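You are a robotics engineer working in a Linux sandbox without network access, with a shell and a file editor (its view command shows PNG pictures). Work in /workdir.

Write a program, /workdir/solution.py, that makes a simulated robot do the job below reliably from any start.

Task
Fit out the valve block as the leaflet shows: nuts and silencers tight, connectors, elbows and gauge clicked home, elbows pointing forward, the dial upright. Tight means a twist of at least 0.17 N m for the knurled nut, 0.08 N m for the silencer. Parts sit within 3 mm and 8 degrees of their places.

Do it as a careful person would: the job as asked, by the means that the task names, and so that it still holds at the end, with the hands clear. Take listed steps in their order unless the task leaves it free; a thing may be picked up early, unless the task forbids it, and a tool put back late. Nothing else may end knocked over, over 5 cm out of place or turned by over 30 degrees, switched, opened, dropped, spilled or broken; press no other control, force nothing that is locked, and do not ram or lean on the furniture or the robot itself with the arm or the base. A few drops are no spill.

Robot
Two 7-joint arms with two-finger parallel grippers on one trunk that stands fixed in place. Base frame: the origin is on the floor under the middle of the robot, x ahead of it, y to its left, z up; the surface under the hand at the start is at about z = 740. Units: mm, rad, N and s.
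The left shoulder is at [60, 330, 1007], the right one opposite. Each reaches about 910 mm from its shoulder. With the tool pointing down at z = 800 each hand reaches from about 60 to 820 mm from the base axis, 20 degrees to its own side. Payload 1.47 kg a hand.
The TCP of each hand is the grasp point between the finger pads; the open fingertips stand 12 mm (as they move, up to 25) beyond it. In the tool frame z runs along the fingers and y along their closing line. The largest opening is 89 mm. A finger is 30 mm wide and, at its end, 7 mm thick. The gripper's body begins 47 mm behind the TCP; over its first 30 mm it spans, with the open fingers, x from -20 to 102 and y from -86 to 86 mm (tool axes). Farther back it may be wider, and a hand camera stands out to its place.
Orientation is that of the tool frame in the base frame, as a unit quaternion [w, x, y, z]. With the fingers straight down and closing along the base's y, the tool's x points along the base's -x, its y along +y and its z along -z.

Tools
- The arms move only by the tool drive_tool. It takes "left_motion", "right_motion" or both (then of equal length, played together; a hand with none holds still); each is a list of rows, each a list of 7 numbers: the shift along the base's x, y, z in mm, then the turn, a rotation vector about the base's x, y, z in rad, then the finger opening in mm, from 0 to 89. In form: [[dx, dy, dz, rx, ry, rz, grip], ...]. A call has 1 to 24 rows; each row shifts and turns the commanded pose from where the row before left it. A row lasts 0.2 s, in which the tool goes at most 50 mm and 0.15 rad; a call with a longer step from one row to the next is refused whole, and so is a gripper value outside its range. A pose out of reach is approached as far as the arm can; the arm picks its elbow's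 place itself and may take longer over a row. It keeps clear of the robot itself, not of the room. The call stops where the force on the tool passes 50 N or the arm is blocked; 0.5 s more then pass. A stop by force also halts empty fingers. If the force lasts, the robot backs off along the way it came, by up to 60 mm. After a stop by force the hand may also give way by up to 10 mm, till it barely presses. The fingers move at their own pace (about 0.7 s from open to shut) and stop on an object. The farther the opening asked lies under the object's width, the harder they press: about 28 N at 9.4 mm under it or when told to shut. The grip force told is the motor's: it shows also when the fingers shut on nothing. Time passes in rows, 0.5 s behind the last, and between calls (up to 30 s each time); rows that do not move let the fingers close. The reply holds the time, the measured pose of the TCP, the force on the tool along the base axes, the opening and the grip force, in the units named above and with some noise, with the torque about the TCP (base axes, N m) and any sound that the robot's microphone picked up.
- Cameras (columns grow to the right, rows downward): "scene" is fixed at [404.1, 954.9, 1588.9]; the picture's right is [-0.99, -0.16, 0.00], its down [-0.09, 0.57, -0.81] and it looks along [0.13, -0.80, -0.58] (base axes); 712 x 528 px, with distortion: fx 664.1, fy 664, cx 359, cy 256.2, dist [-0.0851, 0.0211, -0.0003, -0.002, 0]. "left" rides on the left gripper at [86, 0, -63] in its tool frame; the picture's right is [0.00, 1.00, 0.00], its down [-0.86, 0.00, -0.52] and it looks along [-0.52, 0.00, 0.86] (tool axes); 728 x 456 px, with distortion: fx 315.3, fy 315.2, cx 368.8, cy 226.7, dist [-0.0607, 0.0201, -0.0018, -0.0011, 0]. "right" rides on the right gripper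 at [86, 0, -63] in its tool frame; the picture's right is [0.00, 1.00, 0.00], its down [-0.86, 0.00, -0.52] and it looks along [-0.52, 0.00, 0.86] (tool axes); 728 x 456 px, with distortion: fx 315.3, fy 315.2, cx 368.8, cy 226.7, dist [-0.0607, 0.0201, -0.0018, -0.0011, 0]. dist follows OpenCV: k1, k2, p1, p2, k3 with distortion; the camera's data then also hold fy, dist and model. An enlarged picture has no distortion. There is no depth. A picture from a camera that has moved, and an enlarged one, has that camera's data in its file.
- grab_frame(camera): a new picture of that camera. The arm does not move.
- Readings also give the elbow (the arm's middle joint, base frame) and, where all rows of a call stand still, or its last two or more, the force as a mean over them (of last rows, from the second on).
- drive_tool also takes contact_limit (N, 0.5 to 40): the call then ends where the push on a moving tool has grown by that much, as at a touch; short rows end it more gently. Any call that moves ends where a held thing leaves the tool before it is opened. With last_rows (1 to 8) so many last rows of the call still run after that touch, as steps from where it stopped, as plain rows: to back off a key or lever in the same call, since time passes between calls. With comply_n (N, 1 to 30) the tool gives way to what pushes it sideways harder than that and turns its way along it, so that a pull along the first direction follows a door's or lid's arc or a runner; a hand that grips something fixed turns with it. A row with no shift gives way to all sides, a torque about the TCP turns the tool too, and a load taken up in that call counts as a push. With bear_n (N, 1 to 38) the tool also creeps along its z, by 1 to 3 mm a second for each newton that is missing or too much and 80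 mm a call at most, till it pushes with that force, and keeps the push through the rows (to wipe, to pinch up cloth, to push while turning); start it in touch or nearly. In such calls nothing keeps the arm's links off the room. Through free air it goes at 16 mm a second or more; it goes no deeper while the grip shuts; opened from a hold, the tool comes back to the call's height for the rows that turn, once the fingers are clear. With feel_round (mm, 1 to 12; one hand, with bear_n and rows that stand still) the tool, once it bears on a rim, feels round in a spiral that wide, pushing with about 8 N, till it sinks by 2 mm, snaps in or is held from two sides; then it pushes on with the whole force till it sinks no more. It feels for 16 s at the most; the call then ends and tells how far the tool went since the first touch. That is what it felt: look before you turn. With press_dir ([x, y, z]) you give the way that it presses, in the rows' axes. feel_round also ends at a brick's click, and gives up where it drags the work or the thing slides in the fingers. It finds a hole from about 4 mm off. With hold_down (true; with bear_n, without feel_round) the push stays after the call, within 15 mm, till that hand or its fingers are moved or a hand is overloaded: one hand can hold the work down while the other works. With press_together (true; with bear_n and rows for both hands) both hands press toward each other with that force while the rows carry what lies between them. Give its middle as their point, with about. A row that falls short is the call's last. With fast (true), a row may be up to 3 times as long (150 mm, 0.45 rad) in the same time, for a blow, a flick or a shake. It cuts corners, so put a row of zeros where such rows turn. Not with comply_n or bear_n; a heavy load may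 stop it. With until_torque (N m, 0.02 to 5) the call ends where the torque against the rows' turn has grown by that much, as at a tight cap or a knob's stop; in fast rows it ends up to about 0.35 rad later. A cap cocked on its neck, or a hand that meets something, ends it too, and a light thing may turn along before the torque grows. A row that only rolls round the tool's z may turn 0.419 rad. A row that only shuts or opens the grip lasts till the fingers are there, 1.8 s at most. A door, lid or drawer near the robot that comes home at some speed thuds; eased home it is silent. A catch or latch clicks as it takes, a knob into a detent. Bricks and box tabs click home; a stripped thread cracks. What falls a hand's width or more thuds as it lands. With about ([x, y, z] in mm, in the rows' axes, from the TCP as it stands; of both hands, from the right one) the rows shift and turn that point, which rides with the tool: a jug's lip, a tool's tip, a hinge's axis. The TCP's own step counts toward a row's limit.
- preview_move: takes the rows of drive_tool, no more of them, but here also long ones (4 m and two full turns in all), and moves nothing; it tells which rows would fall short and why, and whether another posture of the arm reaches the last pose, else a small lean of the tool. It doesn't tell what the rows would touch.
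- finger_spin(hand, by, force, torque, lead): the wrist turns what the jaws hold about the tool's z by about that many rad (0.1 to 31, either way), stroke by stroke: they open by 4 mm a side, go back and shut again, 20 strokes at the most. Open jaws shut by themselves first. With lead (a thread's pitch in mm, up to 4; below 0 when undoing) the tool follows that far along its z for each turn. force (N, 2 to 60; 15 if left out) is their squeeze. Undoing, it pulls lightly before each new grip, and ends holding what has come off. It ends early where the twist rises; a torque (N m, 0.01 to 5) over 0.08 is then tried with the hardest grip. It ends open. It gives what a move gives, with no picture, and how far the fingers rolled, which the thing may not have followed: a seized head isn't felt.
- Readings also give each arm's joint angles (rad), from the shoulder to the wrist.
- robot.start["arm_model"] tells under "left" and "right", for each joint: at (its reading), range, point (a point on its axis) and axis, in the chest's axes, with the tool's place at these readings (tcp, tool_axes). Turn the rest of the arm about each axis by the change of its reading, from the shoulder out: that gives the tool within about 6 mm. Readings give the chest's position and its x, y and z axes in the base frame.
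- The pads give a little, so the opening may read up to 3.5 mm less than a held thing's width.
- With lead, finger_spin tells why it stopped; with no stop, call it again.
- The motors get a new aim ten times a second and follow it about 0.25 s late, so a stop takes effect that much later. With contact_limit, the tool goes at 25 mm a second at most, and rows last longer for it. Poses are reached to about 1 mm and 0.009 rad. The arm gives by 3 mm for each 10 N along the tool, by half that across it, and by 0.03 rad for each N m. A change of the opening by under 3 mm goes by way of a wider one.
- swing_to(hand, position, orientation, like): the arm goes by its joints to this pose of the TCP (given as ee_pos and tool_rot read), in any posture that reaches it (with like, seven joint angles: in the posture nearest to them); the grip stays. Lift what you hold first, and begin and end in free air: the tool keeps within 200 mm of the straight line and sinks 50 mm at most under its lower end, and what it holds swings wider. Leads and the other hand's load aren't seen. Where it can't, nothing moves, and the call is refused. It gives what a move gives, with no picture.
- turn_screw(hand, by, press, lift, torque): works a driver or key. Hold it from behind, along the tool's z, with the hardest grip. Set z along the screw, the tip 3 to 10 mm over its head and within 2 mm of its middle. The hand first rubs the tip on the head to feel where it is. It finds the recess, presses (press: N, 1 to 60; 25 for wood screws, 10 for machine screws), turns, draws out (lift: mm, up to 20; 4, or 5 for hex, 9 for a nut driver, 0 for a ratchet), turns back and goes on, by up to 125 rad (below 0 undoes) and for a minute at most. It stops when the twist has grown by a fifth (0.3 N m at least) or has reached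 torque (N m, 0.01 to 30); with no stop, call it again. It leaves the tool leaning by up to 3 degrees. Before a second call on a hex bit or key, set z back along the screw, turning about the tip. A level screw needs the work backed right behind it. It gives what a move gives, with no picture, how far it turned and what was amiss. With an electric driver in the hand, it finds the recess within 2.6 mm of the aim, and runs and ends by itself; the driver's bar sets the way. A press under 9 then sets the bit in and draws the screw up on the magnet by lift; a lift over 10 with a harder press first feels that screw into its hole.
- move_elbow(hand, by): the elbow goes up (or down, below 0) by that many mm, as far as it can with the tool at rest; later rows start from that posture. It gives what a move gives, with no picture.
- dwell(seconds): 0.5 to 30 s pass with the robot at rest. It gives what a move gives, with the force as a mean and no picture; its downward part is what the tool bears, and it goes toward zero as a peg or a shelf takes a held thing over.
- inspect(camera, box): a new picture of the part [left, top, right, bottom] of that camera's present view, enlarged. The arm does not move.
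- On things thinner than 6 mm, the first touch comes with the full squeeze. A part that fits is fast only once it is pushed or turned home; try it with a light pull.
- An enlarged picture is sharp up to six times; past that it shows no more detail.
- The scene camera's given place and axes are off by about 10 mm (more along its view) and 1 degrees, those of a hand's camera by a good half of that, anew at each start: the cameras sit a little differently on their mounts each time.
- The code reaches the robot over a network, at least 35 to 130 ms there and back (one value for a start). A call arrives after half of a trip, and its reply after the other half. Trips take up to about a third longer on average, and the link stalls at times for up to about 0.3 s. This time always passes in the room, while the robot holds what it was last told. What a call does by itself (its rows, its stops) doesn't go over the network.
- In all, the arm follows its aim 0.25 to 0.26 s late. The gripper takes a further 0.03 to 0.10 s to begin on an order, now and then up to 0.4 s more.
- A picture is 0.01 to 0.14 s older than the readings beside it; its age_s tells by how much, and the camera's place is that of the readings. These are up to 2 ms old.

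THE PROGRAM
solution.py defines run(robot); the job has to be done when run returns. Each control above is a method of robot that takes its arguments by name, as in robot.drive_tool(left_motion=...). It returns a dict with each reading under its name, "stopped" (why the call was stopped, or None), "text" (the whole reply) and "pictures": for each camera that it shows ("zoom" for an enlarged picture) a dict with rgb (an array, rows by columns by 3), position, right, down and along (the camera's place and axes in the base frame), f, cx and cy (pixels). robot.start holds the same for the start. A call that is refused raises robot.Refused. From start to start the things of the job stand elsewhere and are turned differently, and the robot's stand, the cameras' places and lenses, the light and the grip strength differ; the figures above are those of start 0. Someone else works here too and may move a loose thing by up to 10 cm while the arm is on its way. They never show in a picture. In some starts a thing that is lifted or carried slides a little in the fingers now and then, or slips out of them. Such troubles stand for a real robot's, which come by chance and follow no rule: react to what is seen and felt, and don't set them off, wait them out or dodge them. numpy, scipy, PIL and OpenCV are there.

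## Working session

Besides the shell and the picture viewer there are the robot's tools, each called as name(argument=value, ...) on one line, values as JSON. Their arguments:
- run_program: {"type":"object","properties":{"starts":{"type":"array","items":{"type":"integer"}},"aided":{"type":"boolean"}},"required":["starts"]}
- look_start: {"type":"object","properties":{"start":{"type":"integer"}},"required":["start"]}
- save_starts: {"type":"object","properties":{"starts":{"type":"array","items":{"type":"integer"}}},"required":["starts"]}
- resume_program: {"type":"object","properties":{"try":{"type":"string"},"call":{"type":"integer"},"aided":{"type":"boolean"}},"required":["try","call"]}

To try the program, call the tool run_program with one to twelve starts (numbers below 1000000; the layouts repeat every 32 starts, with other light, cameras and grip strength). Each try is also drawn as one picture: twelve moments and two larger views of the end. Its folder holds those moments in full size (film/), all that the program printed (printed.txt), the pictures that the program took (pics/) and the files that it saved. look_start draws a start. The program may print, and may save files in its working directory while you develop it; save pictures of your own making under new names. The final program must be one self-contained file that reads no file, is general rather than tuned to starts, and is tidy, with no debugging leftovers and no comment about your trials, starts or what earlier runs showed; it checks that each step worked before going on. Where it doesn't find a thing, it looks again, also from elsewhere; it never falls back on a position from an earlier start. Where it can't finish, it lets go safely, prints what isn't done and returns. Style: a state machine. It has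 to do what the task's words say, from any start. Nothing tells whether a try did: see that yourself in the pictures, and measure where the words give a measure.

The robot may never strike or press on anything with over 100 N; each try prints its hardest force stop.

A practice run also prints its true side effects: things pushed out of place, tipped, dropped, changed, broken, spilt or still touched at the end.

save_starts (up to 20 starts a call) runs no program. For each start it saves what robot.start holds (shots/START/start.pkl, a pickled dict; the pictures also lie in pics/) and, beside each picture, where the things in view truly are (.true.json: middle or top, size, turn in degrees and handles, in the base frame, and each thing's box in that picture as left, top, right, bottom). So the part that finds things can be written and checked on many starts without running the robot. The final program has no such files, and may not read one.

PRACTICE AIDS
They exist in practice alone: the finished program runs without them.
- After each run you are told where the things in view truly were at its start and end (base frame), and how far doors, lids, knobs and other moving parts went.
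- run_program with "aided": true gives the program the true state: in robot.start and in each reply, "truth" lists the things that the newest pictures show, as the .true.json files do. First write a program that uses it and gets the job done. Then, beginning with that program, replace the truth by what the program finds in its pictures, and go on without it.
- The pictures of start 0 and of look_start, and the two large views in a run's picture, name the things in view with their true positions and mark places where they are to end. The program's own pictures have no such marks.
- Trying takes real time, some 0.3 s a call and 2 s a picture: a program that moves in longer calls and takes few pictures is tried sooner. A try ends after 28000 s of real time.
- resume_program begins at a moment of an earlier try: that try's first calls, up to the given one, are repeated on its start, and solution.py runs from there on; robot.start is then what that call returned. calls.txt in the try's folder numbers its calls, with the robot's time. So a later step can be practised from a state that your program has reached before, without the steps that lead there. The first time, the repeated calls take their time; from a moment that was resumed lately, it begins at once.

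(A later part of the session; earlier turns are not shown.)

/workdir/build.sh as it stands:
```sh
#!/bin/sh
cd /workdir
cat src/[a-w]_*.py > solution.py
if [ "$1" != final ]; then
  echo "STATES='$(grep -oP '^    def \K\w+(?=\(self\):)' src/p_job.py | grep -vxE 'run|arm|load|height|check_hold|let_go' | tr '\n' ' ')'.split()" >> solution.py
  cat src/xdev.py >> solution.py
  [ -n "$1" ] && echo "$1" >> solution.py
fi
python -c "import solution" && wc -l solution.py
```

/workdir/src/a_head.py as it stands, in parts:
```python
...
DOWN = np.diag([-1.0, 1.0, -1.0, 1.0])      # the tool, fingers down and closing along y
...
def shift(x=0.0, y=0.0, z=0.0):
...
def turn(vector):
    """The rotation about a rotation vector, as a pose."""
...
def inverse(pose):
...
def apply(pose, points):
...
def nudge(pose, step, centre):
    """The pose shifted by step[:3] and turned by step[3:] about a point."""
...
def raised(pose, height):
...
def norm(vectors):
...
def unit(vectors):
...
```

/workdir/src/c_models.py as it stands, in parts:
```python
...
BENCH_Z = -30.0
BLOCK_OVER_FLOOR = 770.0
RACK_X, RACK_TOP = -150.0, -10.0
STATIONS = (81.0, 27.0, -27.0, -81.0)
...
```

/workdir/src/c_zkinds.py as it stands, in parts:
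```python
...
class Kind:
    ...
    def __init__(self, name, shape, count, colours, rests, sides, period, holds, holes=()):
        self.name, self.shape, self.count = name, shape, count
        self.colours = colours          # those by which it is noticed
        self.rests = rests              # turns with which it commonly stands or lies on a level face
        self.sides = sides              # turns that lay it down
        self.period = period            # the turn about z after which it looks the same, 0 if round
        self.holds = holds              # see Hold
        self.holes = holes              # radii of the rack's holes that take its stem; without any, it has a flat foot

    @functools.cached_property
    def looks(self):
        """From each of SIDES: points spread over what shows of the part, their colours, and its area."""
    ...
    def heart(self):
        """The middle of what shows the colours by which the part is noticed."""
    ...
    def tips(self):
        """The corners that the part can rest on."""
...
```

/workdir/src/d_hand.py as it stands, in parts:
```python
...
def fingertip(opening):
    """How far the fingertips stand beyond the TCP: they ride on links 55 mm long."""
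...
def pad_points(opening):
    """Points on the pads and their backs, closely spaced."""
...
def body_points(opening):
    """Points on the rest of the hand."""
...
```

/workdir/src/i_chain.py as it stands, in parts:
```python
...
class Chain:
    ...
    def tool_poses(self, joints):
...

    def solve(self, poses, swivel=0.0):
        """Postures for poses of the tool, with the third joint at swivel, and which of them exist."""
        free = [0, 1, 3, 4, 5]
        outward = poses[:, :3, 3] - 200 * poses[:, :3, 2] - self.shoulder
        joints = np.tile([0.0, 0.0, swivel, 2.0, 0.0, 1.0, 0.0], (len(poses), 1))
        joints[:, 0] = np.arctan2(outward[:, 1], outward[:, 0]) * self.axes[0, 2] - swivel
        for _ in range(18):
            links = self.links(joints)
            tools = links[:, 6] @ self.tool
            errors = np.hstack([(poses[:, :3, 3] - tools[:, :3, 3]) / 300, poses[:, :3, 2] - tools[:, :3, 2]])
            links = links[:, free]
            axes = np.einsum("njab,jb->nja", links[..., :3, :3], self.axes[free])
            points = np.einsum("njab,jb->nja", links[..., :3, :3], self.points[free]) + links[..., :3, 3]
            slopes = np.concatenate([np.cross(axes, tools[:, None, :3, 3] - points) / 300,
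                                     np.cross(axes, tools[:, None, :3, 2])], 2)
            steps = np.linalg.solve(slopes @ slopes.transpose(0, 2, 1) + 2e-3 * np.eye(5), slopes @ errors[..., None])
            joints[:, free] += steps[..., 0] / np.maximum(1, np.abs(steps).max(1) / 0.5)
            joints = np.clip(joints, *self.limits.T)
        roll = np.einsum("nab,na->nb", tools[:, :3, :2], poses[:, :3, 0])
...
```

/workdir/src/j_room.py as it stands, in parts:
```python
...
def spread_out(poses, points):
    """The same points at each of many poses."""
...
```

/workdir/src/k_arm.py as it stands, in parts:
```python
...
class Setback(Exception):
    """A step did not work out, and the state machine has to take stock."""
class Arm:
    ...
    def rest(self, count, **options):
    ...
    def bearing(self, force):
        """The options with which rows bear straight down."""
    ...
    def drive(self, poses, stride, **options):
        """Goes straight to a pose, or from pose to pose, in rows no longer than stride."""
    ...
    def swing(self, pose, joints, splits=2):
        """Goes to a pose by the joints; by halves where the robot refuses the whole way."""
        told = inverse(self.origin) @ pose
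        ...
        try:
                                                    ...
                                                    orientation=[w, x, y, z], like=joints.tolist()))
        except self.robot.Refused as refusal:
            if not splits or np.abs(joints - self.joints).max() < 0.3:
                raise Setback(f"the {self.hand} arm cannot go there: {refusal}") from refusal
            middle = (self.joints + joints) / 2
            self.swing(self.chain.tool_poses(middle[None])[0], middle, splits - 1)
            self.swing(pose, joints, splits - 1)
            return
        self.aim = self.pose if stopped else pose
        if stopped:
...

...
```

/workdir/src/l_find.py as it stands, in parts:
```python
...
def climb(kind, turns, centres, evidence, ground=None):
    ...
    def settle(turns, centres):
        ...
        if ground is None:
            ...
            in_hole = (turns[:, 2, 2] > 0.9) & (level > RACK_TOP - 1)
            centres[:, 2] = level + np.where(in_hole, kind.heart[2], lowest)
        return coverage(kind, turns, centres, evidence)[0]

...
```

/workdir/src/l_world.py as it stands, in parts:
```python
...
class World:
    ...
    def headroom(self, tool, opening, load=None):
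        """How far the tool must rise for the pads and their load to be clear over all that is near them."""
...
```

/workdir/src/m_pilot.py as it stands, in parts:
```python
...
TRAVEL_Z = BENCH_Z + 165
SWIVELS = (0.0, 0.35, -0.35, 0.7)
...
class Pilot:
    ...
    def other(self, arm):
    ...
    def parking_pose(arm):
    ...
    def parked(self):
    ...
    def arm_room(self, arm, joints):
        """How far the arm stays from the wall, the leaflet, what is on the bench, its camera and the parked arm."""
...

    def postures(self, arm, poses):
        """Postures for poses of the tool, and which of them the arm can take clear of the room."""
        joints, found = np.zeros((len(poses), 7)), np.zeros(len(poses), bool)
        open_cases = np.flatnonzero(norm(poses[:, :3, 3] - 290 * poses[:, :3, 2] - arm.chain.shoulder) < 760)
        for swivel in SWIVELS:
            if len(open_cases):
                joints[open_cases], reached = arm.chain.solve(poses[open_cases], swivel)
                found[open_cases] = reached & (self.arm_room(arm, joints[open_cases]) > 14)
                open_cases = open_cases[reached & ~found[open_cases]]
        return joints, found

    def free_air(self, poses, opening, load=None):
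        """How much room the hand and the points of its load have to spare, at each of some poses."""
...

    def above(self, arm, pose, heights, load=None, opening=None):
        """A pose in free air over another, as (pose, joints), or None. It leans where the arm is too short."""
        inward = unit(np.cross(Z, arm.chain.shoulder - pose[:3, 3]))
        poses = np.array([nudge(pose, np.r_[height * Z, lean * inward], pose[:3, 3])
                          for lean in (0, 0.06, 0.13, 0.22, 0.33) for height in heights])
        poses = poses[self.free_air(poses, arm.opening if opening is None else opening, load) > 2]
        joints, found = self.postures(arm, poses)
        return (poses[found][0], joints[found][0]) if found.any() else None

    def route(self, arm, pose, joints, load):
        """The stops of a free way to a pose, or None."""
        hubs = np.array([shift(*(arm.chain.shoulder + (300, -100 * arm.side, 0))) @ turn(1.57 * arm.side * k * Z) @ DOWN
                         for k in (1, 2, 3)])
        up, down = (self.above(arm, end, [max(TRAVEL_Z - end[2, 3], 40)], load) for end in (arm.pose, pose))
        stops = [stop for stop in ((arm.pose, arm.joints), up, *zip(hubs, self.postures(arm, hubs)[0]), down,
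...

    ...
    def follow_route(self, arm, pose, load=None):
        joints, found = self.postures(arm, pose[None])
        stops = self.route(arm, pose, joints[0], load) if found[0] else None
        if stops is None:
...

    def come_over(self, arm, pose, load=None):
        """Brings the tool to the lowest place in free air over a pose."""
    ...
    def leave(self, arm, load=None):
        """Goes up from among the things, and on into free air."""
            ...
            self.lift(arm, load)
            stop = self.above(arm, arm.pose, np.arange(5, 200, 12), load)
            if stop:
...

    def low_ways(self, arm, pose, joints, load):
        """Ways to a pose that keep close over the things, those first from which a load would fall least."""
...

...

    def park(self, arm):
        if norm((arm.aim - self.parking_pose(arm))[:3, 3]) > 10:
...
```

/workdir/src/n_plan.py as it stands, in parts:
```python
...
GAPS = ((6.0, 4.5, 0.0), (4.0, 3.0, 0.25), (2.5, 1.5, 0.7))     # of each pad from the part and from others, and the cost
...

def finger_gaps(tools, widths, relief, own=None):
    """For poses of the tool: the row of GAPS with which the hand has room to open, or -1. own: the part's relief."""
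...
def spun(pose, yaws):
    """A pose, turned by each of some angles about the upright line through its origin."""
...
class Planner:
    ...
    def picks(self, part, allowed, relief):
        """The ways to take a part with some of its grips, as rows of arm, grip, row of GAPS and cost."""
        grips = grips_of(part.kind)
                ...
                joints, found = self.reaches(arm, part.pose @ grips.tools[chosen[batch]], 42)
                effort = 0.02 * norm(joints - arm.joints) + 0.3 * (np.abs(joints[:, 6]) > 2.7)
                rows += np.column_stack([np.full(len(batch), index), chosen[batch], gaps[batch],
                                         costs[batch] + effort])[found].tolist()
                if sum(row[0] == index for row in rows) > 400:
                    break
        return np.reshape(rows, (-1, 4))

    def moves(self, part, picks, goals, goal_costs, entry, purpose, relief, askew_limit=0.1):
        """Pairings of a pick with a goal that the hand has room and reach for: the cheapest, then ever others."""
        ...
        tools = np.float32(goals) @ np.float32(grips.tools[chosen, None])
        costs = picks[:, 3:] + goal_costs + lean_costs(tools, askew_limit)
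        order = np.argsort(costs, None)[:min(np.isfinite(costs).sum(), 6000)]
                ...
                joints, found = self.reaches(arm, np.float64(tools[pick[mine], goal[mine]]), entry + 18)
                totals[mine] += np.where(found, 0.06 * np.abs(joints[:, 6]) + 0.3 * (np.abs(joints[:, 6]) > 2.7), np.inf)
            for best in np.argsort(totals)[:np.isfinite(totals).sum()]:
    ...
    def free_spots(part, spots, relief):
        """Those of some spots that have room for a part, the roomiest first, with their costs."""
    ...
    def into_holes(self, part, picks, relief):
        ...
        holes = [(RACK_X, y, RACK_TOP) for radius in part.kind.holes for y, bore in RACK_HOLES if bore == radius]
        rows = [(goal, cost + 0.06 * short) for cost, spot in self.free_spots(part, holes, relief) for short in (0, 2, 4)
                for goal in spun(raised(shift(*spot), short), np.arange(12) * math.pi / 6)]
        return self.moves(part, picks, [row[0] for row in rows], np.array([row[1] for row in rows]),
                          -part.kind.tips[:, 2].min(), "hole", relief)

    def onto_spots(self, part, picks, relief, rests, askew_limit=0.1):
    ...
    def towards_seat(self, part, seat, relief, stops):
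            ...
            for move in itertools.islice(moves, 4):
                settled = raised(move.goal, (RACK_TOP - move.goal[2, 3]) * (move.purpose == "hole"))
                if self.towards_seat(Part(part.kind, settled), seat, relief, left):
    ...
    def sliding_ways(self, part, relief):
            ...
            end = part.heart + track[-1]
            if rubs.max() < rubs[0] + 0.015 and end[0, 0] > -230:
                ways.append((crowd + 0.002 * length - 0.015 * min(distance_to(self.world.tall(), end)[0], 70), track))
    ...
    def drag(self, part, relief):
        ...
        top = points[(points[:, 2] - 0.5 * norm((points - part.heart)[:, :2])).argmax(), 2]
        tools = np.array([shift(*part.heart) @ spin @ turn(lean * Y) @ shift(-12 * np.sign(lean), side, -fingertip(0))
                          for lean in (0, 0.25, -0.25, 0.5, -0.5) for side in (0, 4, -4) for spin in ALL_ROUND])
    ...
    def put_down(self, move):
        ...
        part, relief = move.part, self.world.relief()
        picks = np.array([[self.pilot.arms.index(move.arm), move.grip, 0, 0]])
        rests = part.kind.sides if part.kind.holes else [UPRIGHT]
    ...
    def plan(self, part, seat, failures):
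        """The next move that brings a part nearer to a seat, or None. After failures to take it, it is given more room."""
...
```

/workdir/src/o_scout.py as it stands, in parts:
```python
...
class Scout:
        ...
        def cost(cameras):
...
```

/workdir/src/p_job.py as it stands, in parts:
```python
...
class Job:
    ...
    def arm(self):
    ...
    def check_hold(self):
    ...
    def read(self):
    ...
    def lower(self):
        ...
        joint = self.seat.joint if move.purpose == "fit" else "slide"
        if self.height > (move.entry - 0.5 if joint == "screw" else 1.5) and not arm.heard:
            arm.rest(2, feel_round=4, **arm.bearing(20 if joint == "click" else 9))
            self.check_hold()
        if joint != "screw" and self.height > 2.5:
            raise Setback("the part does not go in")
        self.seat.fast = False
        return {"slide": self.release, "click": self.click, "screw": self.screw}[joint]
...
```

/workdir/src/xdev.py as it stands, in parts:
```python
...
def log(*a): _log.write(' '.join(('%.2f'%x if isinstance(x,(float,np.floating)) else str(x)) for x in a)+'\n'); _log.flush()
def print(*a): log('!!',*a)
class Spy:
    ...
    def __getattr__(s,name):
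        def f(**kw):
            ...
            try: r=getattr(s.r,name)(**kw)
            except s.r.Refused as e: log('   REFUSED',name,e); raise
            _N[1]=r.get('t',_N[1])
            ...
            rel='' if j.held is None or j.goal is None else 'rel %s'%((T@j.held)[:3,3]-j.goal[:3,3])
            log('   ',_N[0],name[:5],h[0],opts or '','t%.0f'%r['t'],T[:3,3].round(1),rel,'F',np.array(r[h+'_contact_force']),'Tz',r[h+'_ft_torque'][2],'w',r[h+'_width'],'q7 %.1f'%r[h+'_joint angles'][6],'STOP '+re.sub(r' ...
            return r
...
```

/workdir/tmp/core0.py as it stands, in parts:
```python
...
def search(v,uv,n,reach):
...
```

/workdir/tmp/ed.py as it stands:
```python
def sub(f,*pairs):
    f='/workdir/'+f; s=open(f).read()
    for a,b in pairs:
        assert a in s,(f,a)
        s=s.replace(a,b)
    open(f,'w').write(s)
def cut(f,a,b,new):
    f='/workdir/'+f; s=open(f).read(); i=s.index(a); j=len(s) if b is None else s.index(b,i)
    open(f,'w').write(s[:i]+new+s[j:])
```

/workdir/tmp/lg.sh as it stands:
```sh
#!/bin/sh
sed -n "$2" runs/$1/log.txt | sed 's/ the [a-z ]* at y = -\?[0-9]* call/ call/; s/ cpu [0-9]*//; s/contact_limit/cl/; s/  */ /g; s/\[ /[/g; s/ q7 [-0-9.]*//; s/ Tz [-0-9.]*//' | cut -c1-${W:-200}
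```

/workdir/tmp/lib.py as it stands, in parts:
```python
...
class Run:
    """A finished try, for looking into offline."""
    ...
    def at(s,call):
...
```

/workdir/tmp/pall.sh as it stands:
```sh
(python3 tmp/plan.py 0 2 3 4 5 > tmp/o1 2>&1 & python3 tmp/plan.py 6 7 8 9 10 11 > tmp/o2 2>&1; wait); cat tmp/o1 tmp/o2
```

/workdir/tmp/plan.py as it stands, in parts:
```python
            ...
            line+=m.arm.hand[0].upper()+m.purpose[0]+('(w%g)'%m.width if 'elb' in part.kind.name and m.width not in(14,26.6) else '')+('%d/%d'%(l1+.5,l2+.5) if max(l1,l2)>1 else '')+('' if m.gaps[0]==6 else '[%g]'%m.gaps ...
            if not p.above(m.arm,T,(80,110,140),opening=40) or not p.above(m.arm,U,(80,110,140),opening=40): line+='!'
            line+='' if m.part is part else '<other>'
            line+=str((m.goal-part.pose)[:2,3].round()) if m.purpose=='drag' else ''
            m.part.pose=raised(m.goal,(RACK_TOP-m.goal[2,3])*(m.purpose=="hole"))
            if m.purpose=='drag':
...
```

```bash
cd /workdir; cat > tmp/t6.py <<'EOF'
exec(open('tmp/lib.py').read())
r=Run('018_start2'); p=r.p; a=p.arms[0]; r.at(686)
print(a.chain.shoulder,p.parked[a],p.arm_room(a,p.parked[a][None]))
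for c in (686,850):
    e=r.views[min(k for k in r.views if k>=c)]; a.reading=e['reading']; j,f=p.postures(a,a.pose[None]); a.joints=j[0]; a.opening=89; print(a.pose[:3],j,f)
    pose=p.parking_pose(a); J,f=p.postures(a,pose[None]); print('park',J,f)
    hubs = np.array([shift(*(a.chain.shoulder + (300, -100 * a.side, 0))) @ turn(1.57 * a.side * k * Z) @ DOWN for k in (1, 2, 3)])
    H,f=p.postures(a,hubs); print(H,f)
    up=p.above(a,a.pose,[max(TRAVEL_Z-a.pose[2,3],40)]); S=[a.joints,up[1],*H,J[0]]
    for i in range(len(S)):
        row=[]
        for k in range(len(S)):
            jj=np.linspace(S[i],S[k],40); row.append('%5.0f/%-5.0f'%(p.arm_room(a,jj).min()-8,p.free_air(a.chain.tool_poses(jj),89).min()))
        print(*row)
EOF
python tmp/t6.py
```

```text
Traceback (most recent call last):
  File "/workdir/tmp/t6.py", line 3, in <module>
    print(a.chain.shoulder,p.parked[a],p.arm_room(a,p.parked[a][None]))
                                       ~~~~~~~~~~^^^^^^^^^^^^^^^^^^^^^
  File "/workdir/src/m_pilot.py", line 46, in arm_room
    centres, radii = robot_balls(arm, joints)
                     ~~~~~~~~~~~^^^^^^^^^^^^^
  File "/workdir/src/m_pilot.py", line 22, in robot_balls
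    centres = np.hstack([arm.chain.balls(joints), spread_out(arm.chain.tool_poses(joints), HAND_BALLS[:, :3])])
                         ~~~~~~~~~~~~~~~^^^^^^^^
  File "/workdir/src/i_chain.py", line 44, in balls
    moved = self.links(joints)[:, ARM_BALLS[:, 0].astype(int)]
            ~~~~~~~~~~^^^^^^^^
  File "/workdir/src/i_chain.py", line 37, in links
    moved[:, k] = moved[:, k - 1] @ moved[:, k]
                                    ~~~~~^^^^^^
IndexError: index 1 is out of bounds for axis 1 with size 1
```

```bash
cd /workdir; sed -i 's/print(a.chain.shoulder,p.parked\[a\],p.arm_room(a,p.parked\[a\]\[None\]))/print(a.chain.shoulder,p.parked[a],p.arm_room(a,p.parked[a]))/' tmp/t6.py; python tmp/t6.py
```

```text
[-409.38 -239.9   238.25] [[-0.14 -0.92  0.    2.41 -0.    1.64 -2.48]] [45.45]
[[   0.99   -0.15    0.   -143.13]
 [  -0.15   -0.99   -0.     21.39]
 [   0.      0.     -1.     88.59]] [[ 0.78 -0.15  0.    2.55 -0.01  0.74  0.93]] [ True]
park [[-0.14 -0.92  0.    2.41 -0.    1.64 -2.48]] [ True]
[[ 0.32 -0.56  0.    2.43 -0.    1.26 -1.25]
 [ 0.32 -0.56  0.    2.43 -0.    1.26  0.32]
 [ 0.32 -0.56  0.    2.43 -0.    1.26  1.89]] [ True  True  True]
   67/39       48/39        8/39        8/39        8/39       -9/39   
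   48/39       48/85        8/85        8/85        8/85      -13/69   
    8/39        8/85        8/188       8/180       8/163     -12/69   
    8/39        8/85        8/180       8/181       8/163     -12/69   
    8/39        8/85        8/163       8/163       8/164     -12/69   
   -9/39      -13/69      -12/69      -12/69      -12/69       37/69   
[[ -0.99   0.15   0.   -58.82]
 [  0.15   0.99  -0.   -60.75]
 [ -0.    -0.    -1.   192.  ]] [[ 0.47 -0.25  0.    2.32 -0.01  1.07 -2.51]] [ True]
park [[-0.14 -0.92  0.    2.41 -0.    1.64 -2.48]] [ True]
[[ 0.32 -0.56  0.    2.43 -0.    1.26 -1.25]
 [ 0.32 -0.56  0.    2.43 -0.    1.26  0.32]
 [ 0.32 -0.56  0.    2.43 -0.    1.26  1.89]] [ True  True  True]
   38/142      34/142       8/142       8/142       8/140      -2/69   
   34/142      34/182       8/182       8/179       8/164      -4/69   
    8/142       8/182       8/188       8/180       8/163     -12/69   
    8/142       8/179       8/180       8/181       8/163     -12/69   
    8/140       8/164       8/163       8/163       8/164     -12/69   
   -2/69       -4/69      -12/69      -12/69      -12/69       37/69   
```

```bash
cd /workdir; for r in 2 5 10; do echo == $r; grep -E '^  part.*drag|^# drag' -A0 -n runs/018_start$r/log.txt | cut -c1-150; for L in $(grep -n '^# drag' runs/018_start$r/log.txt | cut -d: -f1); do W=120 tmp/lg.sh 018_start$r "$((L+1)),$((L+2))p"; sed -n "$L,\$p" runs/018_start$r/log.txt | grep -m1 '^  part' | cut -c1-110; done; done; W=150 tmp/lg.sh 018_start2 '1028,1087p' | grep '^ fit\|^ part\|^!!\|^# [se]\|^ pic'
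```

```text
== 2
999:  part [ -60.82 -370.66  -19.74] tilt 102 False 0.64 0.97 move right drag 0 (0, 0) lean [29. 29.] tool [24.19 30.69 -1.88] goal [  -9.49 -359.42  
--
1007:# drag the red elbow at y = -81 call 618 cpu 61
--
1124:  part [-149.46   22.77   -2.2 ] tilt 90 True 0.53 0.95 move right drag 0 (0, 0) lean [0. 0.] tool [-2.25 31.26 11.96] goal [-121.5    31.99   -2
--
1135:# drag the red elbow at y = -81 call 701 cpu 68
--
1173:  part [-132.     23.24   -2.04] tilt 90 True 0.60 0.90 move right drag 0 (0, 0) lean [0. 0.] tool [-2.25 31.26 11.96] goal [-104.07   32.48   -2
--
1181:# drag the red elbow at y = -81 call 725 cpu 71
 619 drive r {'cl': 2} t1716 [-45.1 -354.7 11.2] F [0.2 -0.4 0.5] w 0.20 
 620 drive r {'bear_n': 4} t1721 [9.5 -354.8 -0.6] F [-2. -0.6 3.7] w 0.20 
  part [ -60.31 -370.61  -19.87] tilt 103 False 0.65 0.95 move right ground 26.60 (6.0, 6.0) lean [32. 45.] to
 702 drive r {'cl': 2} t1856 [-148.2 23.2 29.9] F [0.7 -0.2 0.8] w 0.00 STOP row 6: 
 703 drive r {'bear_n': 4} t1858 [-129.2 23.6 29.9] F [-1.4 0.4 3.5] w 0.00 
  part [-131.87   22.95   -2.04] tilt 90 True 0.66 0.87 move left hole 26.60 (6.0, 6.0) lean [45. 45.] tool [-
 726 drive r {'cl': 2} t1884 [-132.5 23.2 29.7] F [0.5 0.3 1.3] w 0.00 STOP row 5: 
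 727 drive r {'bear_n': 4} t1886 [-112.6 22.9 28.2] F [0. -0.1 0.1] w 0.00 
  part [-104.37    7.09  -20.19] tilt 90 False 0.74 0.88 move left hole 12.50 (2.5, 4.0) lean [45. 45.] tool [
== 5
814:  part [ -39.41 -172.2   -22.96] tilt 90 True 0.73 0.95 move right drag 0 (0, 0) lean [0. 0.] tool [-2.25 31.26 11.96] goal [ -84.92 -167.47  -22.
--
822:# drag the blue elbow at y = 81 call 514 cpu 49
 515 drive r {'cl': 2} t1546 [-38.6 -171.4 7.9] F [-0.3 0.6 0.4] w 0.00 STOP row 14: 
 516 drive r {'bear_n': 4} t1551 [-90.7 -158. 7.6] F [0.9 -0.3 3.7] w 0.00 
  part [ -87.94 -158.73  -22.9 ] tilt 90 True 0.66 0.97 move right hole 26.60 (4.0, 6.0) lean [45. 45.] tool [
== 10
815:  part [ 18.47 164.33 -20.45] tilt 76 False 0.83 0.93 move right drag 0 (0, 0) lean [29. 29.] tool [-17.81  30.07  36.87] goal [ 85.26 164.4  -23.
--
824:# drag the blue elbow at y = 81 call 528 cpu 48
 529 drive r {'cl': 2} t1573 [-1.1 176.2 10.6] F [0.1 -0.1 -0.5] w 0.00 
 530 drive r {'bear_n': 4} t1577 [53.7 176.5 6.4] F [-1.5 -0.4 4.2] w 0.00 
  part [ 71.45 166.54 -22.89] tilt 90 True 0.84 0.95 move left ground 34.70 (6.0, 6.0) lean [0. 0.] tool [-10.
 pic 631 r eye [-5. -370. 280.] at [-6. -371. -30.]
 pic 633 r eye [-138. -142. 319.] at [-139. -143. -30.]
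 pic 635 r eye [-52. -102. 319.] at [-54. -104. -30.]
 pic 637 r eye [108. -109. 319.] at [106. -110. -30.]
 pic 639 r eye [154. -297. 320.] at [151. -298. -30.]
 pic 641 r eye [-12. -320. 279.] at [-14. -321. -30.]
 pic 643 r eye [-188. -250. 280.] at [-188. -248. -30.]
 pic 646 l eye [-144. 97. 267.] at [-141. 100. -30.]
 pic 648 l eye [4. 138. 268.] at [7. 142. -30.]
 pic 650 l eye [118. 96. 307.] at [115. 93. -30.]
 pic 652 l eye [147. 287. 268.] at [145. 283. -30.]
 pic 654 l eye [-13. 267. 268.] at [-16. 265. -30.]
 pic 656 l eye [-180. 275. 307.] at [-182. 272. -30.]
# examine call 656
 pic 659 r eye [-115. -237. 219.] at [-60. -371. -20.]
 pic 662 r eye [-59. -371. 169.] at [-60. -371. -20.]
 fit red elbow 2 0.95 0.63 [-0.35 0.16 0.55] [0.34 0.17 -0.11]
 part [-60.31 -370.61 -19.87] tilt 103 False 0.65 0.95 move right ground 26.60 (6.0, 6.0) lean [32. 45.] tool [-6.3 22.86 8.28] goal [-142.07 31.24 -3
 pic 667 r eye [-119. -273. 34.] at [-60. -371. -20.]
 fit red elbow 1 0.97 0.56 [0.19 -0.46 -0.5 ] [1.12 -0.44 0.03]
# set_down call 674
```

```bash
cd /workdir; cat > tmp/t7.py <<'EOF'
exec(open('tmp/lib.py').read())
for d in sys.argv[1:]:
    r=Run(d); p=r.p; L=open(r.d+'/log.txt').read().split('\n# '); n=0
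    for k,s in enumerate(L):
        if not s.startswith('carry'): continue
        n+=1
        if s.count(' swing ')<2: continue
        c=int(re.search(r'call (\d+)',s)[1]); nxt=L[k+1].split()[0]; c0=max(q for q in r.views if q<=c); e=r.views[c0]; a=p.arms[e['hand']=='left']
        zs=[float(x.split()[2]) for x in re.findall(r' t\d+ \[([^\]]*)\]',s)]
        print(d[4:],s.split(' call')[0][10:],c,a.hand,nxt,'max z',max(zs))
        if nxt!='aim': continue
        r.at(c0); w=float(re.findall(r' w ([\d.]+)',s)[0]); a.opening=w; a.reading=e['reading']; a.aim=a.pose; a.joints=p.postures(a,a.pose[None])[0][0]
        goal=a.origin@r.views[min(q for q in r.views if q>c)]['reading']; J,f=p.postures(a,goal[None]); r.at(c+1)
        print('   ',a.joints,J[0],f)
        load=np.array([[0,0,fingertip(w)+5.],[0,0,fingertip(w)-15]])
        for poses in p.low_ways(a,goal,J[0],load)[:6]:
            Q,fine=p.postures(a,poses[::2]); reach=a.chain.solve(poses[::2])[1]; print('     ',''.join('.' if x else 'r' if y else 'X' for x,y in zip(fine,reach)),'%.2f'%np.abs(np.diff([a.joints,*Q,J[0]],axis=0)).max(),end='')
        print()
EOF
python tmp/t7.py 018_start2 018_start5 018_start10 018_start7 018_start4 018_start6
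```

```text
start5 nut at y = -27 308 right set_down max z 134.5
start5 blue elbow at y = -27 677 right aim max z 237.3
    [ 0.89  0.52  0.    1.91 -0.79  1.19 -0.7 ] [ 0.81  0.35  0.    2.64  0.34 -0.63 -0.08] [ True]
      ............ 1.65      ............ 1.87      ............ 1.26      ............ 1.68      ............ 1.62      ............ 1.93
start10 connector at y = -81 487 right set_down max z 146.8
start10 red elbow at y = 27 638 right recover max z 238.0
start10 red elbow at y = -81 768 right aim max z 238.6
    [0.24 0.47 0.   2.01 0.85 1.13 0.72] [ 0.82  0.35  0.    2.63  0.35 -0.64 -0.08] [ True]
      ..........XX 2.25      ............ 2.07      ...........X 2.25      ..........XX 2.25      ..........XX 2.25      ............ 2.13
start7 blue elbow at y = 81 545 left aim max z 238.2
    [ 0.62  1.18  0.    0.77  0.7   1.59 -2.16] [ 1.09  1.    0.    1.06 -0.64  1.57 -0.84] [ True]
      .XXXXXXX. 2.28      .XXXXX... 2.01      ....XXXX. 0.28      .XXXXXXX. 1.92      .XXXXXXX. 0.25      .XXXXX... 1.95
start7 red elbow at y = 27 621 right aim max z 238.0
    [ 0.22  0.3   0.    2.88 -0.3  -0.83 -0.01] [ 0.68  0.87  0.    1.25 -0.26  1.77 -0.31] [ True]
      ................. 1.22      ................. 0.62      ................. 0.32      ................. 1.20      ................. 1.24      ................. 0.57
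start7 blue elbow at y = -27 694 right aim max z 237.5
    [0.03 0.43 0.   2.06 0.74 1.2  0.61] [ 0.47  0.27  0.    2.83 -0.05 -0.74  0.01] [ True]
      ............. 2.16      ............. 1.44      ...........X. 2.03      ............. 2.18      ............. 2.14      ............. 1.51
start4 red elbow at y = 27 634 right aim max z 238.7
    [0.02 0.56 0.   1.84 0.71 1.27 0.66] [ 0.38  0.33  0.    2.69 -0.17 -0.66  0.03] [ True]
      ............. 1.87      ............. 1.20      ............. 1.15      ............. 1.91      ............. 1.83      ............. 1.22
start6 nut at y = -27 291 right aim max z 274.8
    [-1.19 -0.18  0.7   2.83  0.27  0.46 -2.09] [ 0.32  0.27  0.    2.04 -0.    0.83  0.08] [ True]
      ..................... 0.38      ..................... 0.38      ..................... 0.71      ..................... 0.39      ..................... 0.71      ..................... 0.70
start6 red elbow at y = -81 698 left aim max z 238.9
    [ 1.26  0.59  0.    1.81 -0.87  1.14 -0.81] [ 0.74  0.29  0.    2.75 -0.33 -0.7   0.03] [ True]
      ..........X. 2.28      ...........X 2.23      ............ 2.10      ..........X. 2.27      ..........X. 2.28      ...........X 2.23
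```

```bash
cd /workdir; cat > tmp/e1.py <<'EOF'
exec(open('/workdir/tmp/ed.py').read())
sub('src/i_chain.py',('''    def solve(self, poses, swivel=0.0):
        """Postures for poses of the tool, with the third joint at swivel, and which of them exist."""
''','''    def solve(self, poses, swivel=0.0, start=None):
        """Postures for poses of the tool, with the third joint at swivel or as in a start, and which of them exist."""
'''),('''        for _ in range(18):
''','''        if start is not None:
            joints[:] = start
        for _ in range(18):
'''))
sub('src/m_pilot.py',('''    def postures(self, arm, poses):
        """Postures for poses of the tool, and which of them the arm can take clear of the room."""''','''    def postures(self, arm, poses, near=False):
        """Postures for poses of the tool, and which of them the arm can take clear of the room. near: as it stands."""'''),
('''        for swivel in SWIVELS:
            if len(open_cases):
                joints[open_cases], reached = arm.chain.solve(poses[open_cases], swivel)
                found[open_cases] = reached & (self.arm_room(arm, joints[open_cases]) > 14)
                open_cases = open_cases[reached & ~found[open_cases]]
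''','''        for swivel, start in [(0, arm.joints)] * near + [(swivel, None) for swivel in SWIVELS]:
            if len(open_cases):
                joints[open_cases], reached = arm.chain.solve(poses[open_cases], swivel, start)
                found[open_cases] = reached & (self.arm_room(arm, joints[open_cases]) > (14 if start is None else 5))
                open_cases = open_cases[(reached | (start is not None)) & ~found[open_cases]]
'''),
('def above(self, arm, pose, heights, load=None, opening=None):','def above(self, arm, pose, heights, load=None, near=False):'),
('''        poses = poses[self.free_air(poses, arm.opening if opening is None else opening, load) > 2]
        joints, found = self.postures(arm, poses)
''','''        poses = poses[self.free_air(poses, arm.opening, load) > 2]
        joints, found = self.postures(arm, poses, near)
'''),
('''        hubs = np.array([shift(*(arm.chain.shoulder + (300, -100 * arm.side, 0))) @ turn(1.57 * arm.side * k * Z) @ DOWN
                         for k in (1, 2, 3)])
''','''        hubs = np.array([shift(*(arm.chain.shoulder + (x, y * arm.side, z))) @ turn(1.57 * arm.side * k * Z) @ DOWN
                         for x, y, z in ((330, -10, 10), (340, -100, -30)) for k in (1, 2, 3)])
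'''),
('stop = self.above(arm, arm.pose, np.arange(5, 200, 12), load)','stop = self.above(arm, arm.pose, np.arange(5, 200, 12), load, True)'),
('''        joints, found = self.postures(arm, pose[None])
        if not found[0] or np.abs''','''        joints, found = self.postures(arm, pose[None], True)
        if not found[0] or np.abs'''))
cut('src/m_pilot.py','    def low_ways(','    def park(','''    def low_ways(self, arm, pose, ends, load):
        """Ways to a pose that keep close over the things, those first from which a load would fall least."""
        relief, opening, middle = self.world.relief(), round(arm.opening), load.mean(0)
        points = np.vstack([load, pad_points(opening)[::2], body_points(opening)])
        start, end = apply(arm.aim, middle), apply(pose, middle)
        length = norm((end - start)[:2])
        shares = np.linspace(0, 1, int(max(length / 10, np.abs(ends[1] - ends[0]).max() / 0.08)) + 2)[:, None]
        ways = []
        for (begin, finish), bulge in itertools.product(((0, 1), (0.35, 1), (0, 0.65)), (0, 0.15, -0.15, 0.35, -0.35)):
            poses = arm.chain.tool_poses(ends[0] + (ends[1] - ends[0]) * np.clip((shares - begin) / (finish - begin), 0, 1))
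            track = start + shares * (end - start) + np.sin(math.pi * shares) * bulge * np.cross(Z, end - start)
            poses[:, :3, 3] = track * (1, 1, 0) - poses[:, :3, :3] @ middle
            places = spread_out(poses, points)
            needed = (relief.at(places, 7.5) - places[..., 2]).max(1) + 10
            heights = (needed - np.maximum(np.abs(shares - shares.T) - shares[1], 0) * (length + 50)).max(1)
            poses[:, 2, 3] += heights
            falls = heights + places[:, :len(load), 2].min(1) - BENCH_Z
            near_edge = np.clip((-180 - track[:, 0]) / 30, 0, 9)
            if falls.max() < 200:
                ways.append((((falls + 15) * (1 + near_edge)).mean() * (1 + 2.5 * bulge ** 2) + begin - finish, poses))
        return [poses for _, poses in sorted(ways, key=lambda way: way[0])]

    def low_way(self, arm, pose, load):
        """The best of the low ways that the arm can follow smoothly, or None."""
        ends, found = self.postures(arm, np.array([arm.aim, pose]))
        for poses in self.low_ways(arm, pose, ends, load) if found.all() else ():
            joints, fine = self.postures(arm, poses[::2])
            if fine.all() and np.abs(np.diff([ends[0], *joints, ends[1]], axis=0)).max() < 1.0:
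                return [*poses, raised(pose, max(poses[-1, 2, 3] - pose[2, 3], 0))]
        return None

    def carry(self, arm, pose, load):
        """Takes a load to over a pose, slowly and low over the bench where the arm has room for that."""
        poses = self.low_way(arm, pose, load)
        if not poses:
            self.leave(arm, load)
            self.come_over(arm, pose, load)
        elif stopped := arm.drive(poses, 16):
            raise Setback(f"the {arm.hand} arm was {stopped}")

''')
sub('src/k_arm.py',('''by halves where the robot refuses the whole way."""''','''by halves, and at last in rows, where the robot refuses."""'''),
('''        except self.robot.Refused as refusal:
            if not splits or np.abs(joints - self.joints).max() < 0.3:
                raise Setback(f"the {self.hand} arm cannot go there: {refusal}") from refusal
            middle = (self.joints + joints) / 2
            self.swing(self.chain.tool_poses(middle[None])[0], middle, splits - 1)
            self.swing(pose, joints, splits - 1)
            return
''','''        except self.robot.Refused:
            if splits and np.abs(joints - self.joints).max() > 0.3:
                middle = (self.joints + joints) / 2
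                self.swing(self.chain.tool_poses(middle[None])[0], middle, splits - 1)
                self.swing(pose, joints, splits - 1)
                return
            stopped = self.drive(pose, 5, contact_limit=10)
'''))
sub('src/n_plan.py',('''def finger_gaps(''','''def posture_costs(joints):
    """What it costs that the wrist is nearly straight or at its last turn, or that the arm is nearly stretched."""
    return 1.0 * (joints[:, 5] < 0.3) + 0.3 * (np.abs(joints[:, 6]) > 2.7) + 0.5 * np.maximum(1.1 - joints[:, 3], 0)


def finger_gaps('''),
('as rows of arm, grip, row of GAPS and cost."""','as rows of arm, grip, row of GAPS, cost and joints."""'),
('effort = 0.02 * norm(joints - arm.joints) + 0.3 * (np.abs(joints[:, 6]) > 2.7)','effort = 0.02 * norm(joints - arm.joints) + posture_costs(joints)'),
('costs[batch] + effort])[found]','costs[batch] + effort, joints])[found]'),('np.reshape(rows, (-1, 4))','np.reshape(rows, (-1, 11))'),
('costs = picks[:, 3:] + goal_costs','costs = picks[:, 3:4] + goal_costs'),
('np.where(found, 0.06 * np.abs(joints[:, 6]) + 0.3 * (np.abs(joints[:, 6]) > 2.7), np.inf)','np.where(found, 0.06 * norm(joints - picks[pick[mine], 4:]) + posture_costs(joints), np.inf)'),
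('move.grip, 0, 0]])','move.grip, 0, 0, *move.arm.joints]])'),
('shift(-12 * np.sign(lean), side','shift(12 * np.sign(lean), side'),
('''            if rubs.max() < rubs[0] + 0.015 and end[0, 0] > -230:''','''            if rubs.max() < rubs[0] + 0.015 and end[0, 0] > -230 and relief.at(end)[0] > points[:, 2].min() - 12:'''),
('''        rows = [(goal, cost + 0.06 * short) for cost, spot in self.free_spots(part, holes, relief) for short in (0, 2, 4)
                for goal in spun(raised(shift(*spot), short), np.arange(12) * math.pi / 6)]
        return self.moves(part, picks, [row[0] for row in rows], np.array([row[1] for row in rows]),
                          -part.kind.tips[:, 2].min(), "hole", relief)
''','''        rows = [(goal, cost + 0.06 * short) for cost, spot in self.free_spots(part, holes, relief) for short in (0, 2, 4)
                for goal in spun(raised(shift(*spot), part.kind.proud + short), np.arange(12) * math.pi / 6)]
        return self.moves(part, picks, [row[0] for row in rows], np.array([row[1] for row in rows]),
                          part.kind.stem - part.kind.proud, "hole", relief)
'''),('(RACK_TOP - move.goal[2, 3]) * (move.purpose == "hole")','(RACK_TOP + part.kind.proud - move.goal[2, 3]) * (move.purpose == "hole")'))
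sub('src/c_models.py',('RACK_X, RACK_TOP = -150.0, -10.0','RACK_X, RACK_TOP, HOLE_DEPTH = -150.0, -10.0, 14.2'))
sub('src/c_zkinds.py',('''without any, it has a flat foot
''','''without any, it has a flat foot
        self.stem = -shape.corners[:, 2].min()
        self.proud = max(self.stem - HOLE_DEPTH, 0)     # how much of the stem then stays out of the hole
'''))
sub('src/l_find.py',('np.where(in_hole, kind.heart[2], lowest)','np.where(in_hole, kind.heart[2] + kind.proud, lowest)'))
sub('src/p_job.py',('''        if self.height > (move.entry - 0.5 if joint == "screw" else 1.5) and not arm.heard:
            arm.rest(2, feel_round=4, **arm.bearing(20 if joint == "click" else 9))
            self.check_hold()
        if joint != "screw" and self.height > 2.5:
            raise Setback("the part does not go in")
''','''        home, before = move.entry - 0.5 if joint == "screw" else 1.5, math.inf
        while home < self.height < before - 2 and not arm.heard:
            before = self.height
            arm.rest(2, feel_round=4, **arm.bearing(20 if joint == "click" else 9))
            self.check_hold()
        if joint != "screw" and self.height > 2.5:
            raise Setback("the part does not go in")
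'''))
sub('src/xdev.py',("'q7 %.1f'%r[h+'_joint angles'][6],","'q',np.round(r[h+'_joint angles'],1),'room %.0f'%j.pilot.arm_room(a,np.array([r[h+'_joint angles']]))[0],"),("log('   REFUSED',name,e)","log('   REFUSED',name,e,np.round(kw.get('like',0),2))"))
sub('tmp/lg.sh',("s/ q7 [-0-9.]*//","s/ q7 [-0-9.]*//; s/ q \\[[^]]*\\] room [-0-9]*//"))
sub('tmp/plan.py',("""            if not p.above(m.arm,T,(80,110,140),opening=40) or not p.above(m.arm,U,(80,110,140),opening=40): line+='!'
""","""            a=m.arm; a.opening=m.width+12; o=p.other(a); o.joints=p.parked[o][0]
            if not p.above(a,T,np.arange(20,200,12)): line+='!A'
            else:
                up=p.above(a,T,np.arange(20,200,12)); a.reading=inverse(a.origin)@p.parking_pose(a); a.joints=p.parked[a][0]
                if not p.route(a,*up,None): line+='!R'
            if m.purpose!='drag':
                a.opening=m.width; load=apply(inverse(m.tool),m.part.kind.points); w.parts.remove(m.part); a.aim=raised(T,w.headroom(T,m.width,load))
                if not p.low_way(a,raised(U,m.entry+15),load): line+='!C'
                w.parts.append(m.part)
                up=p.above(a,U,np.arange(20,200,12))
                if not up: line+='!B'
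                else:
                    a.reading=inverse(a.origin)@up[0]; a.joints=up[1]
                    if not p.route(a,p.parking_pose(a),p.parked[a][0],None): line+='!P'
"""),("(RACK_TOP-m.goal[2,3])","(RACK_TOP+part.kind.proud-m.goal[2,3])"))
EOF
python tmp/e1.py && ./build.sh && sh tmp/pall.sh
```

```text
2458 solution.py
0 32 31s  s:Lh15/15Rf s:LhRf c:LgRf c:Rf c:Rf c:Rg15/15Rf n:Rf n:Rf n:Rg15/15Rf n:Rg15/15Rf c:Rf[4] c:Rg15/15Rf c:Rf c:Rg30/30Rf b:Rh45/45Rf r:Lh45/45Rf b:Lg(w34.7)20/0[2.5]Lh45/45Rf r:Rh45/45Rf g:Rf
2 27 17s  s:Lf s:Rh15/15Rf c:Lf c:Lf c:Rf c:Rf n:Rf n:Rf n:Lf n:Rf c:Rf c:Rf c:Rf c:Rf b:Lh45/45Lf r:Lg(w34.7)Lh45/45Lf b:Rh45/45Rf r:Rd(w0)29/29[0][55.  0.]Rg30/30Lh45/45Rf g:Rf
3 32 23s  s:Lf s:Rf c:LgRf c:LgRf c:Rg15/15Rf c:Rf n:Rf n:Rf n:Rg15/15Rf n:Rf c:Rg15/15Rf c:Rf c:Rf c:Rg15/15Rf b:Lh45/45Lf r:RgLh45/45Rf b:Rg(w34.7)12/12[4]Rg(w34.7)12/15Rh45/45Rf r:Rf g:Rh15/15Rf
4 31 22s  s:Rf s:Rf c:LgRf c:LgRf c:Rf c:Rf n:Rf n:Rf n:Rf n:Rf c:Rf c:Rf c:Rg15/15Rf c:Rg15/15Rf b:Rg(w34.7)Rh45/45Rf r:Rg(w34.7)15/15[4]Rh45/45Rf b:Rg[4]Rh45/45Rf r:RgRh45/45Rf g:Rf
5 33 25s  s:Lf s:LhRf c:Lf c:Lf c:Rf c:Rf n:Rf n:Rf n:Rg30/30Rf n:Rg30/30Rf c:Rf c:Lf c:Rf c:Rg30/30Rf b:Rd(w0)[0][-53.  14.]RgRh45/45Lf r:Lg(w34.7)Rh45/45Lf b:RgRh45/45Lf r:LgLh45/45Rf g:Rh15/15Rf
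6 27 27s  s:Rf s:Rf c:Lf c:Lf c:Rf c:Rf n:Rf n:Rf n:Rf n:Rg15/15Rf c:Rf c:Rf c:Rf c:Rg15/15Rf b:Lh30/60Lf r:Lh45/45Rf b:Rg(w34.7)Rh45/45Rf r:RgRh45/45Rf g:Lf52/0
7 31 24s  s:Rf s:Rf c:Rf c:Rf c:Rf c:Rf n:Rf n:Rf n:Rf n:Rg15/15Rf c:Rf c:Rf c:Rg15/15Rf c:Rg15/15Rf b:Rg(w6)Lg(w6)30/60Lh45/45!CLf r:Lg15/15Rh45/45Rf b:Rg(w34.7)Lh45/45Rf r:Rg16/30Rh45/45Rf g:Rf
8 24 11s  s:Lf s:Rf c:Rf c:Rf c:Rf[4] c:Rf n:Rf n:Rf n:Rf n:Rf c:Rf c:Rf c:Rf c:Rg15/15Rf b:Rh45/45Rf r:Lh50/45Rf b:Lh45/45Rf r:Rh45/45Rf g:Rf
9 27 17s  s:Lf s:Rf c:Lf c:Lf c:Rf c:Rf n:Rf n:Rf n:Rf n:Rf c:Rf c:Rf c:Rf c:Rg30/30Rf b:Lg10/0Rh45/45Rf r:Lh45/45[4]Lf b:Lh45/45Lf r:Lg(w6)30/60Lh45/45Rf g:Rh15/15Rf
10 33 28s  s:Lf47/0 s:Rf c:Lg15/15Lf c:Lf c:Rf c:Lg15/15Rf n:Rf n:Rf n:Rf n:Rg15/15Rf c:Rg15/15Rf c:Rf c:Rf c:Rg15/15Rf b:Rd(w0)14/14[0][55.  0.]Lg(w34.7)[4]Lh45/45Lf r:Lg(w34.7)Rh45/45Lf b:Lh45/45Rf r:Rg(w34.7)Lh45/45Rf g:Rh15/15Rf
11 26 18s  s:Lf s:Rf c:Lf c:Lf c:Lf c:Rf n:Rf n:Rf n:Rf n:Rg30/30!ARf c:Rf c:Rf c:Lf c:Rf b:Rg(w34.7)Rh45/45Rf r:Lh45/45Lf b:Rg(w6)Rh45/45Lf r:Rh45/45Rf g:Rf
```

```bash
cd /workdir; cat > tmp/e1.py <<'EOF'
exec(open('/workdir/tmp/ed.py').read())
sub('src/m_pilot.py',('(0, 0.15, -0.15, 0.35, -0.35)):','(0, 0.15, -0.15, 0.35, -0.35, None)):'),
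('''            track = start + shares * (end - start) + np.sin(math.pi * shares) * bulge * np.cross(Z, end - start)
''','''            track = (poses[:, :3, 3] + poses[:, :3, :3] @ middle if bulge is None else
                     start + shares * (end - start) + np.sin(math.pi * shares) * bulge * np.cross(Z, end - start))
'''),
('''                ways.append((((falls + 15) * (1 + near_edge)).mean() * (1 + 2.5 * bulge ** 2) + begin - finish, poses))
''','''                risk = ((falls + 15) * (1 + near_edge)).mean() * (norm(np.diff(track[:, :2], axis=0)).sum() + 20)
                ways.append((risk * (1 + 0.03 * (begin - finish)), poses))
'''),
('''        inward = unit(np.cross(Z, arm.chain.shoulder - pose[:3, 3]))
        poses = np.array([nudge(pose, np.r_[height * Z, lean * inward], pose[:3, 3])
                          for lean in (0, 0.06, 0.13, 0.22, 0.33) for height in heights])
''','''        inward, off_wall = unit(np.cross(Z, arm.chain.shoulder - pose[:3, 3])), unit(pose[:3, 3] * (-1, -1, 0))
        poses = np.array([nudge(pose, np.r_[height * Z + away * off_wall, lean * inward], pose[:3, 3])
                          for lean in (0, 0.06, 0.13, 0.22, 0.33) for height in heights for away in (0, 10)])
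'''))
EOF
python tmp/e1.py && ./build.sh && (python tmp/plan.py 7 > tmp/o1 & python tmp/plan.py 11; wait; cat tmp/o1); W=140 tmp/lg.sh 018_start5 '303,335p' | grep -v '^ pic\|^# ch\|^# rec\|swing' | cut -c1-120
```

```text
2460 solution.py
11 26 28s  s:Lf s:Rf c:Lf c:Lf c:Lf c:Rf n:Rf n:Rf n:Rf n:Rg30/30Rf c:Rf c:Rf c:Lf c:Rf b:Rg(w34.7)Rh45/45Rf r:Lh45/45Lf b:Rg(w6)Rh45/45Lf r:Rh45/45Rf g:Rf
7 31 36s  s:Rf s:Rf c:Rf c:Rf c:Rf c:Rf n:Rf n:Rf n:Rf n:Rg15/15Rf c:Rf c:Rf c:Rg15/15Rf c:Rg15/15Rf b:Rg(w6)Lg(w6)30/60Lh45/45Lf r:Lg15/15Rh45/45Rf b:Rg(w34.7)Lh45/45Rf r:Rg16/30Rh45/45Rf g:Rf
# examine call 202
 fit coil 1 0.92 0.61 [-0.27 0.34 -0.32] [-0.01 -0. 0.51]
 part [-238.27 34.32 -16.39] tilt 0 True 0.81 0.92 move right fit 30 (6.0, 6.0) lean [0. 0.] tool [-3. 0. 36.67] goal [2
# approach call 204
 205 drive r t536 [-231.3 33.3 74.9] F [-0.5 -0.3 -1. ] w 41.90 
 fit coil 1 0.18 0.55 [-0.41 -0.54 -0.04] [0. 0. 0.65]
!! the coil at y = -81: the part does not lie as it did
 209 drive r {'cl': 15} t541 [-238.9 30.8 34. ] F [0.7 -0.1 -0.3] w 41.90 
# examine call 210
 211 drive r t543 [-238.7 31.2 75.4] F [-0.3 0.2 -0.4] w 88.70 
 fit coil 1 1.00 0.16 [0.09 -1.41 -0. ] [0. 0. -0.74]
 fit coil 1 1.00 0.16 [0. -0.21 -0. ] [0.6 -0.08 -0.1 ]
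 fit coil 1 1.00 0.24 [-2.54 2.73 -2.2 ] [2.85 1.47 0.1 ]
!! the coil at y = -81: the part is not where it was
# search call 213
 fit coil 1 0.95 0.68 [0.51 -0.47 -0.15] [-0. 0. -1.41]
# examine call 215
```

```bash
cd /workdir; cat runs/018_start*/log.txt | grep -o 'heard: [a-z ,]*' | sort | uniq -c; cat runs/018_start*/log.txt | grep finge | sed 's/.* w [0-9.]* q7 [-0-9.]* //; s/[0-9.]\+/N/g' | sort | uniq -c; grep -h 'rose' runs/018_start6/log.txt | cut -c1-260; cat runs/018_start*/log.txt | grep -o 'STOP [a-z ]*' | sort | uniq -c; grep -c . runs/018_start6/printed.txt
```

```text
      1 heard: pop
     54 heard: snap
     62  | fingers rolled: N / strokes: N
     36 STOP the twist at the wrist rose to the torque asked for | fingers rolled: N / strokes: N
    72 finge l {'by': 12, 'torque': 0.13} t208 [ 27.6 130.   40.6]  F [ 0.3 -0.8  0.1] Tz -0.04 w 27.60 q7 -0.4 STOP the twist at the wrist rose to the torque asked for | fingers rolled: 10.193 / strokes: 6
    101 finge r {'by': 12, 'torque': 0.13} t348 [  27.7 -129.7   39.9]  F [-0.1  0.3  0.2] Tz 0.02 w 26.10 q7 -0.2 STOP the twist at the wrist rose to the torque asked for | fingers rolled: 10.455 / strokes: 6
    227 finge r {'by': 12, 'torque': 0.25} t718 [26.9 81.1 64.3]  F [-0.2  0.3 -0.9] Tz 0.03 w 36.00 q7 2.6 STOP the twist at the wrist rose to the torque asked for | fingers rolled: 0.035 / strokes: 2
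    261 finge r {'by': 12, 'torque': 0.25} t911 [26.2 28.  61.2]  F [ 0.1  0.9 -0.5] Tz 0.00 w 37.30 q7 1.0 STOP the twist at the wrist rose to the torque asked for | fingers rolled: 11.519 / strokes: 6
    306 finge r {'by': 12, 'torque': 0.25} t1121 [ 27.4 -26.7  62.8]  F [ 0.   0.5 -0.4] Tz 0.04 w 37.10 q7 1.1 STOP the twist at the wrist rose to the torque asked for | fingers rolled: 11.676 / strokes: 6
    352 finge r {'by': 12, 'torque': 0.25} t1336 [ 27.6 -80.6  61.6]  F [0.4 0.1 0. ] Tz 0.00 w 37.20 q7 1.1 STOP the twist at the wrist rose to the torque asked for | fingers rolled: 11.519 / strokes: 6
    194 STOP row 
     36 STOP the twist at the wrist rose to the torque asked for 
1
```

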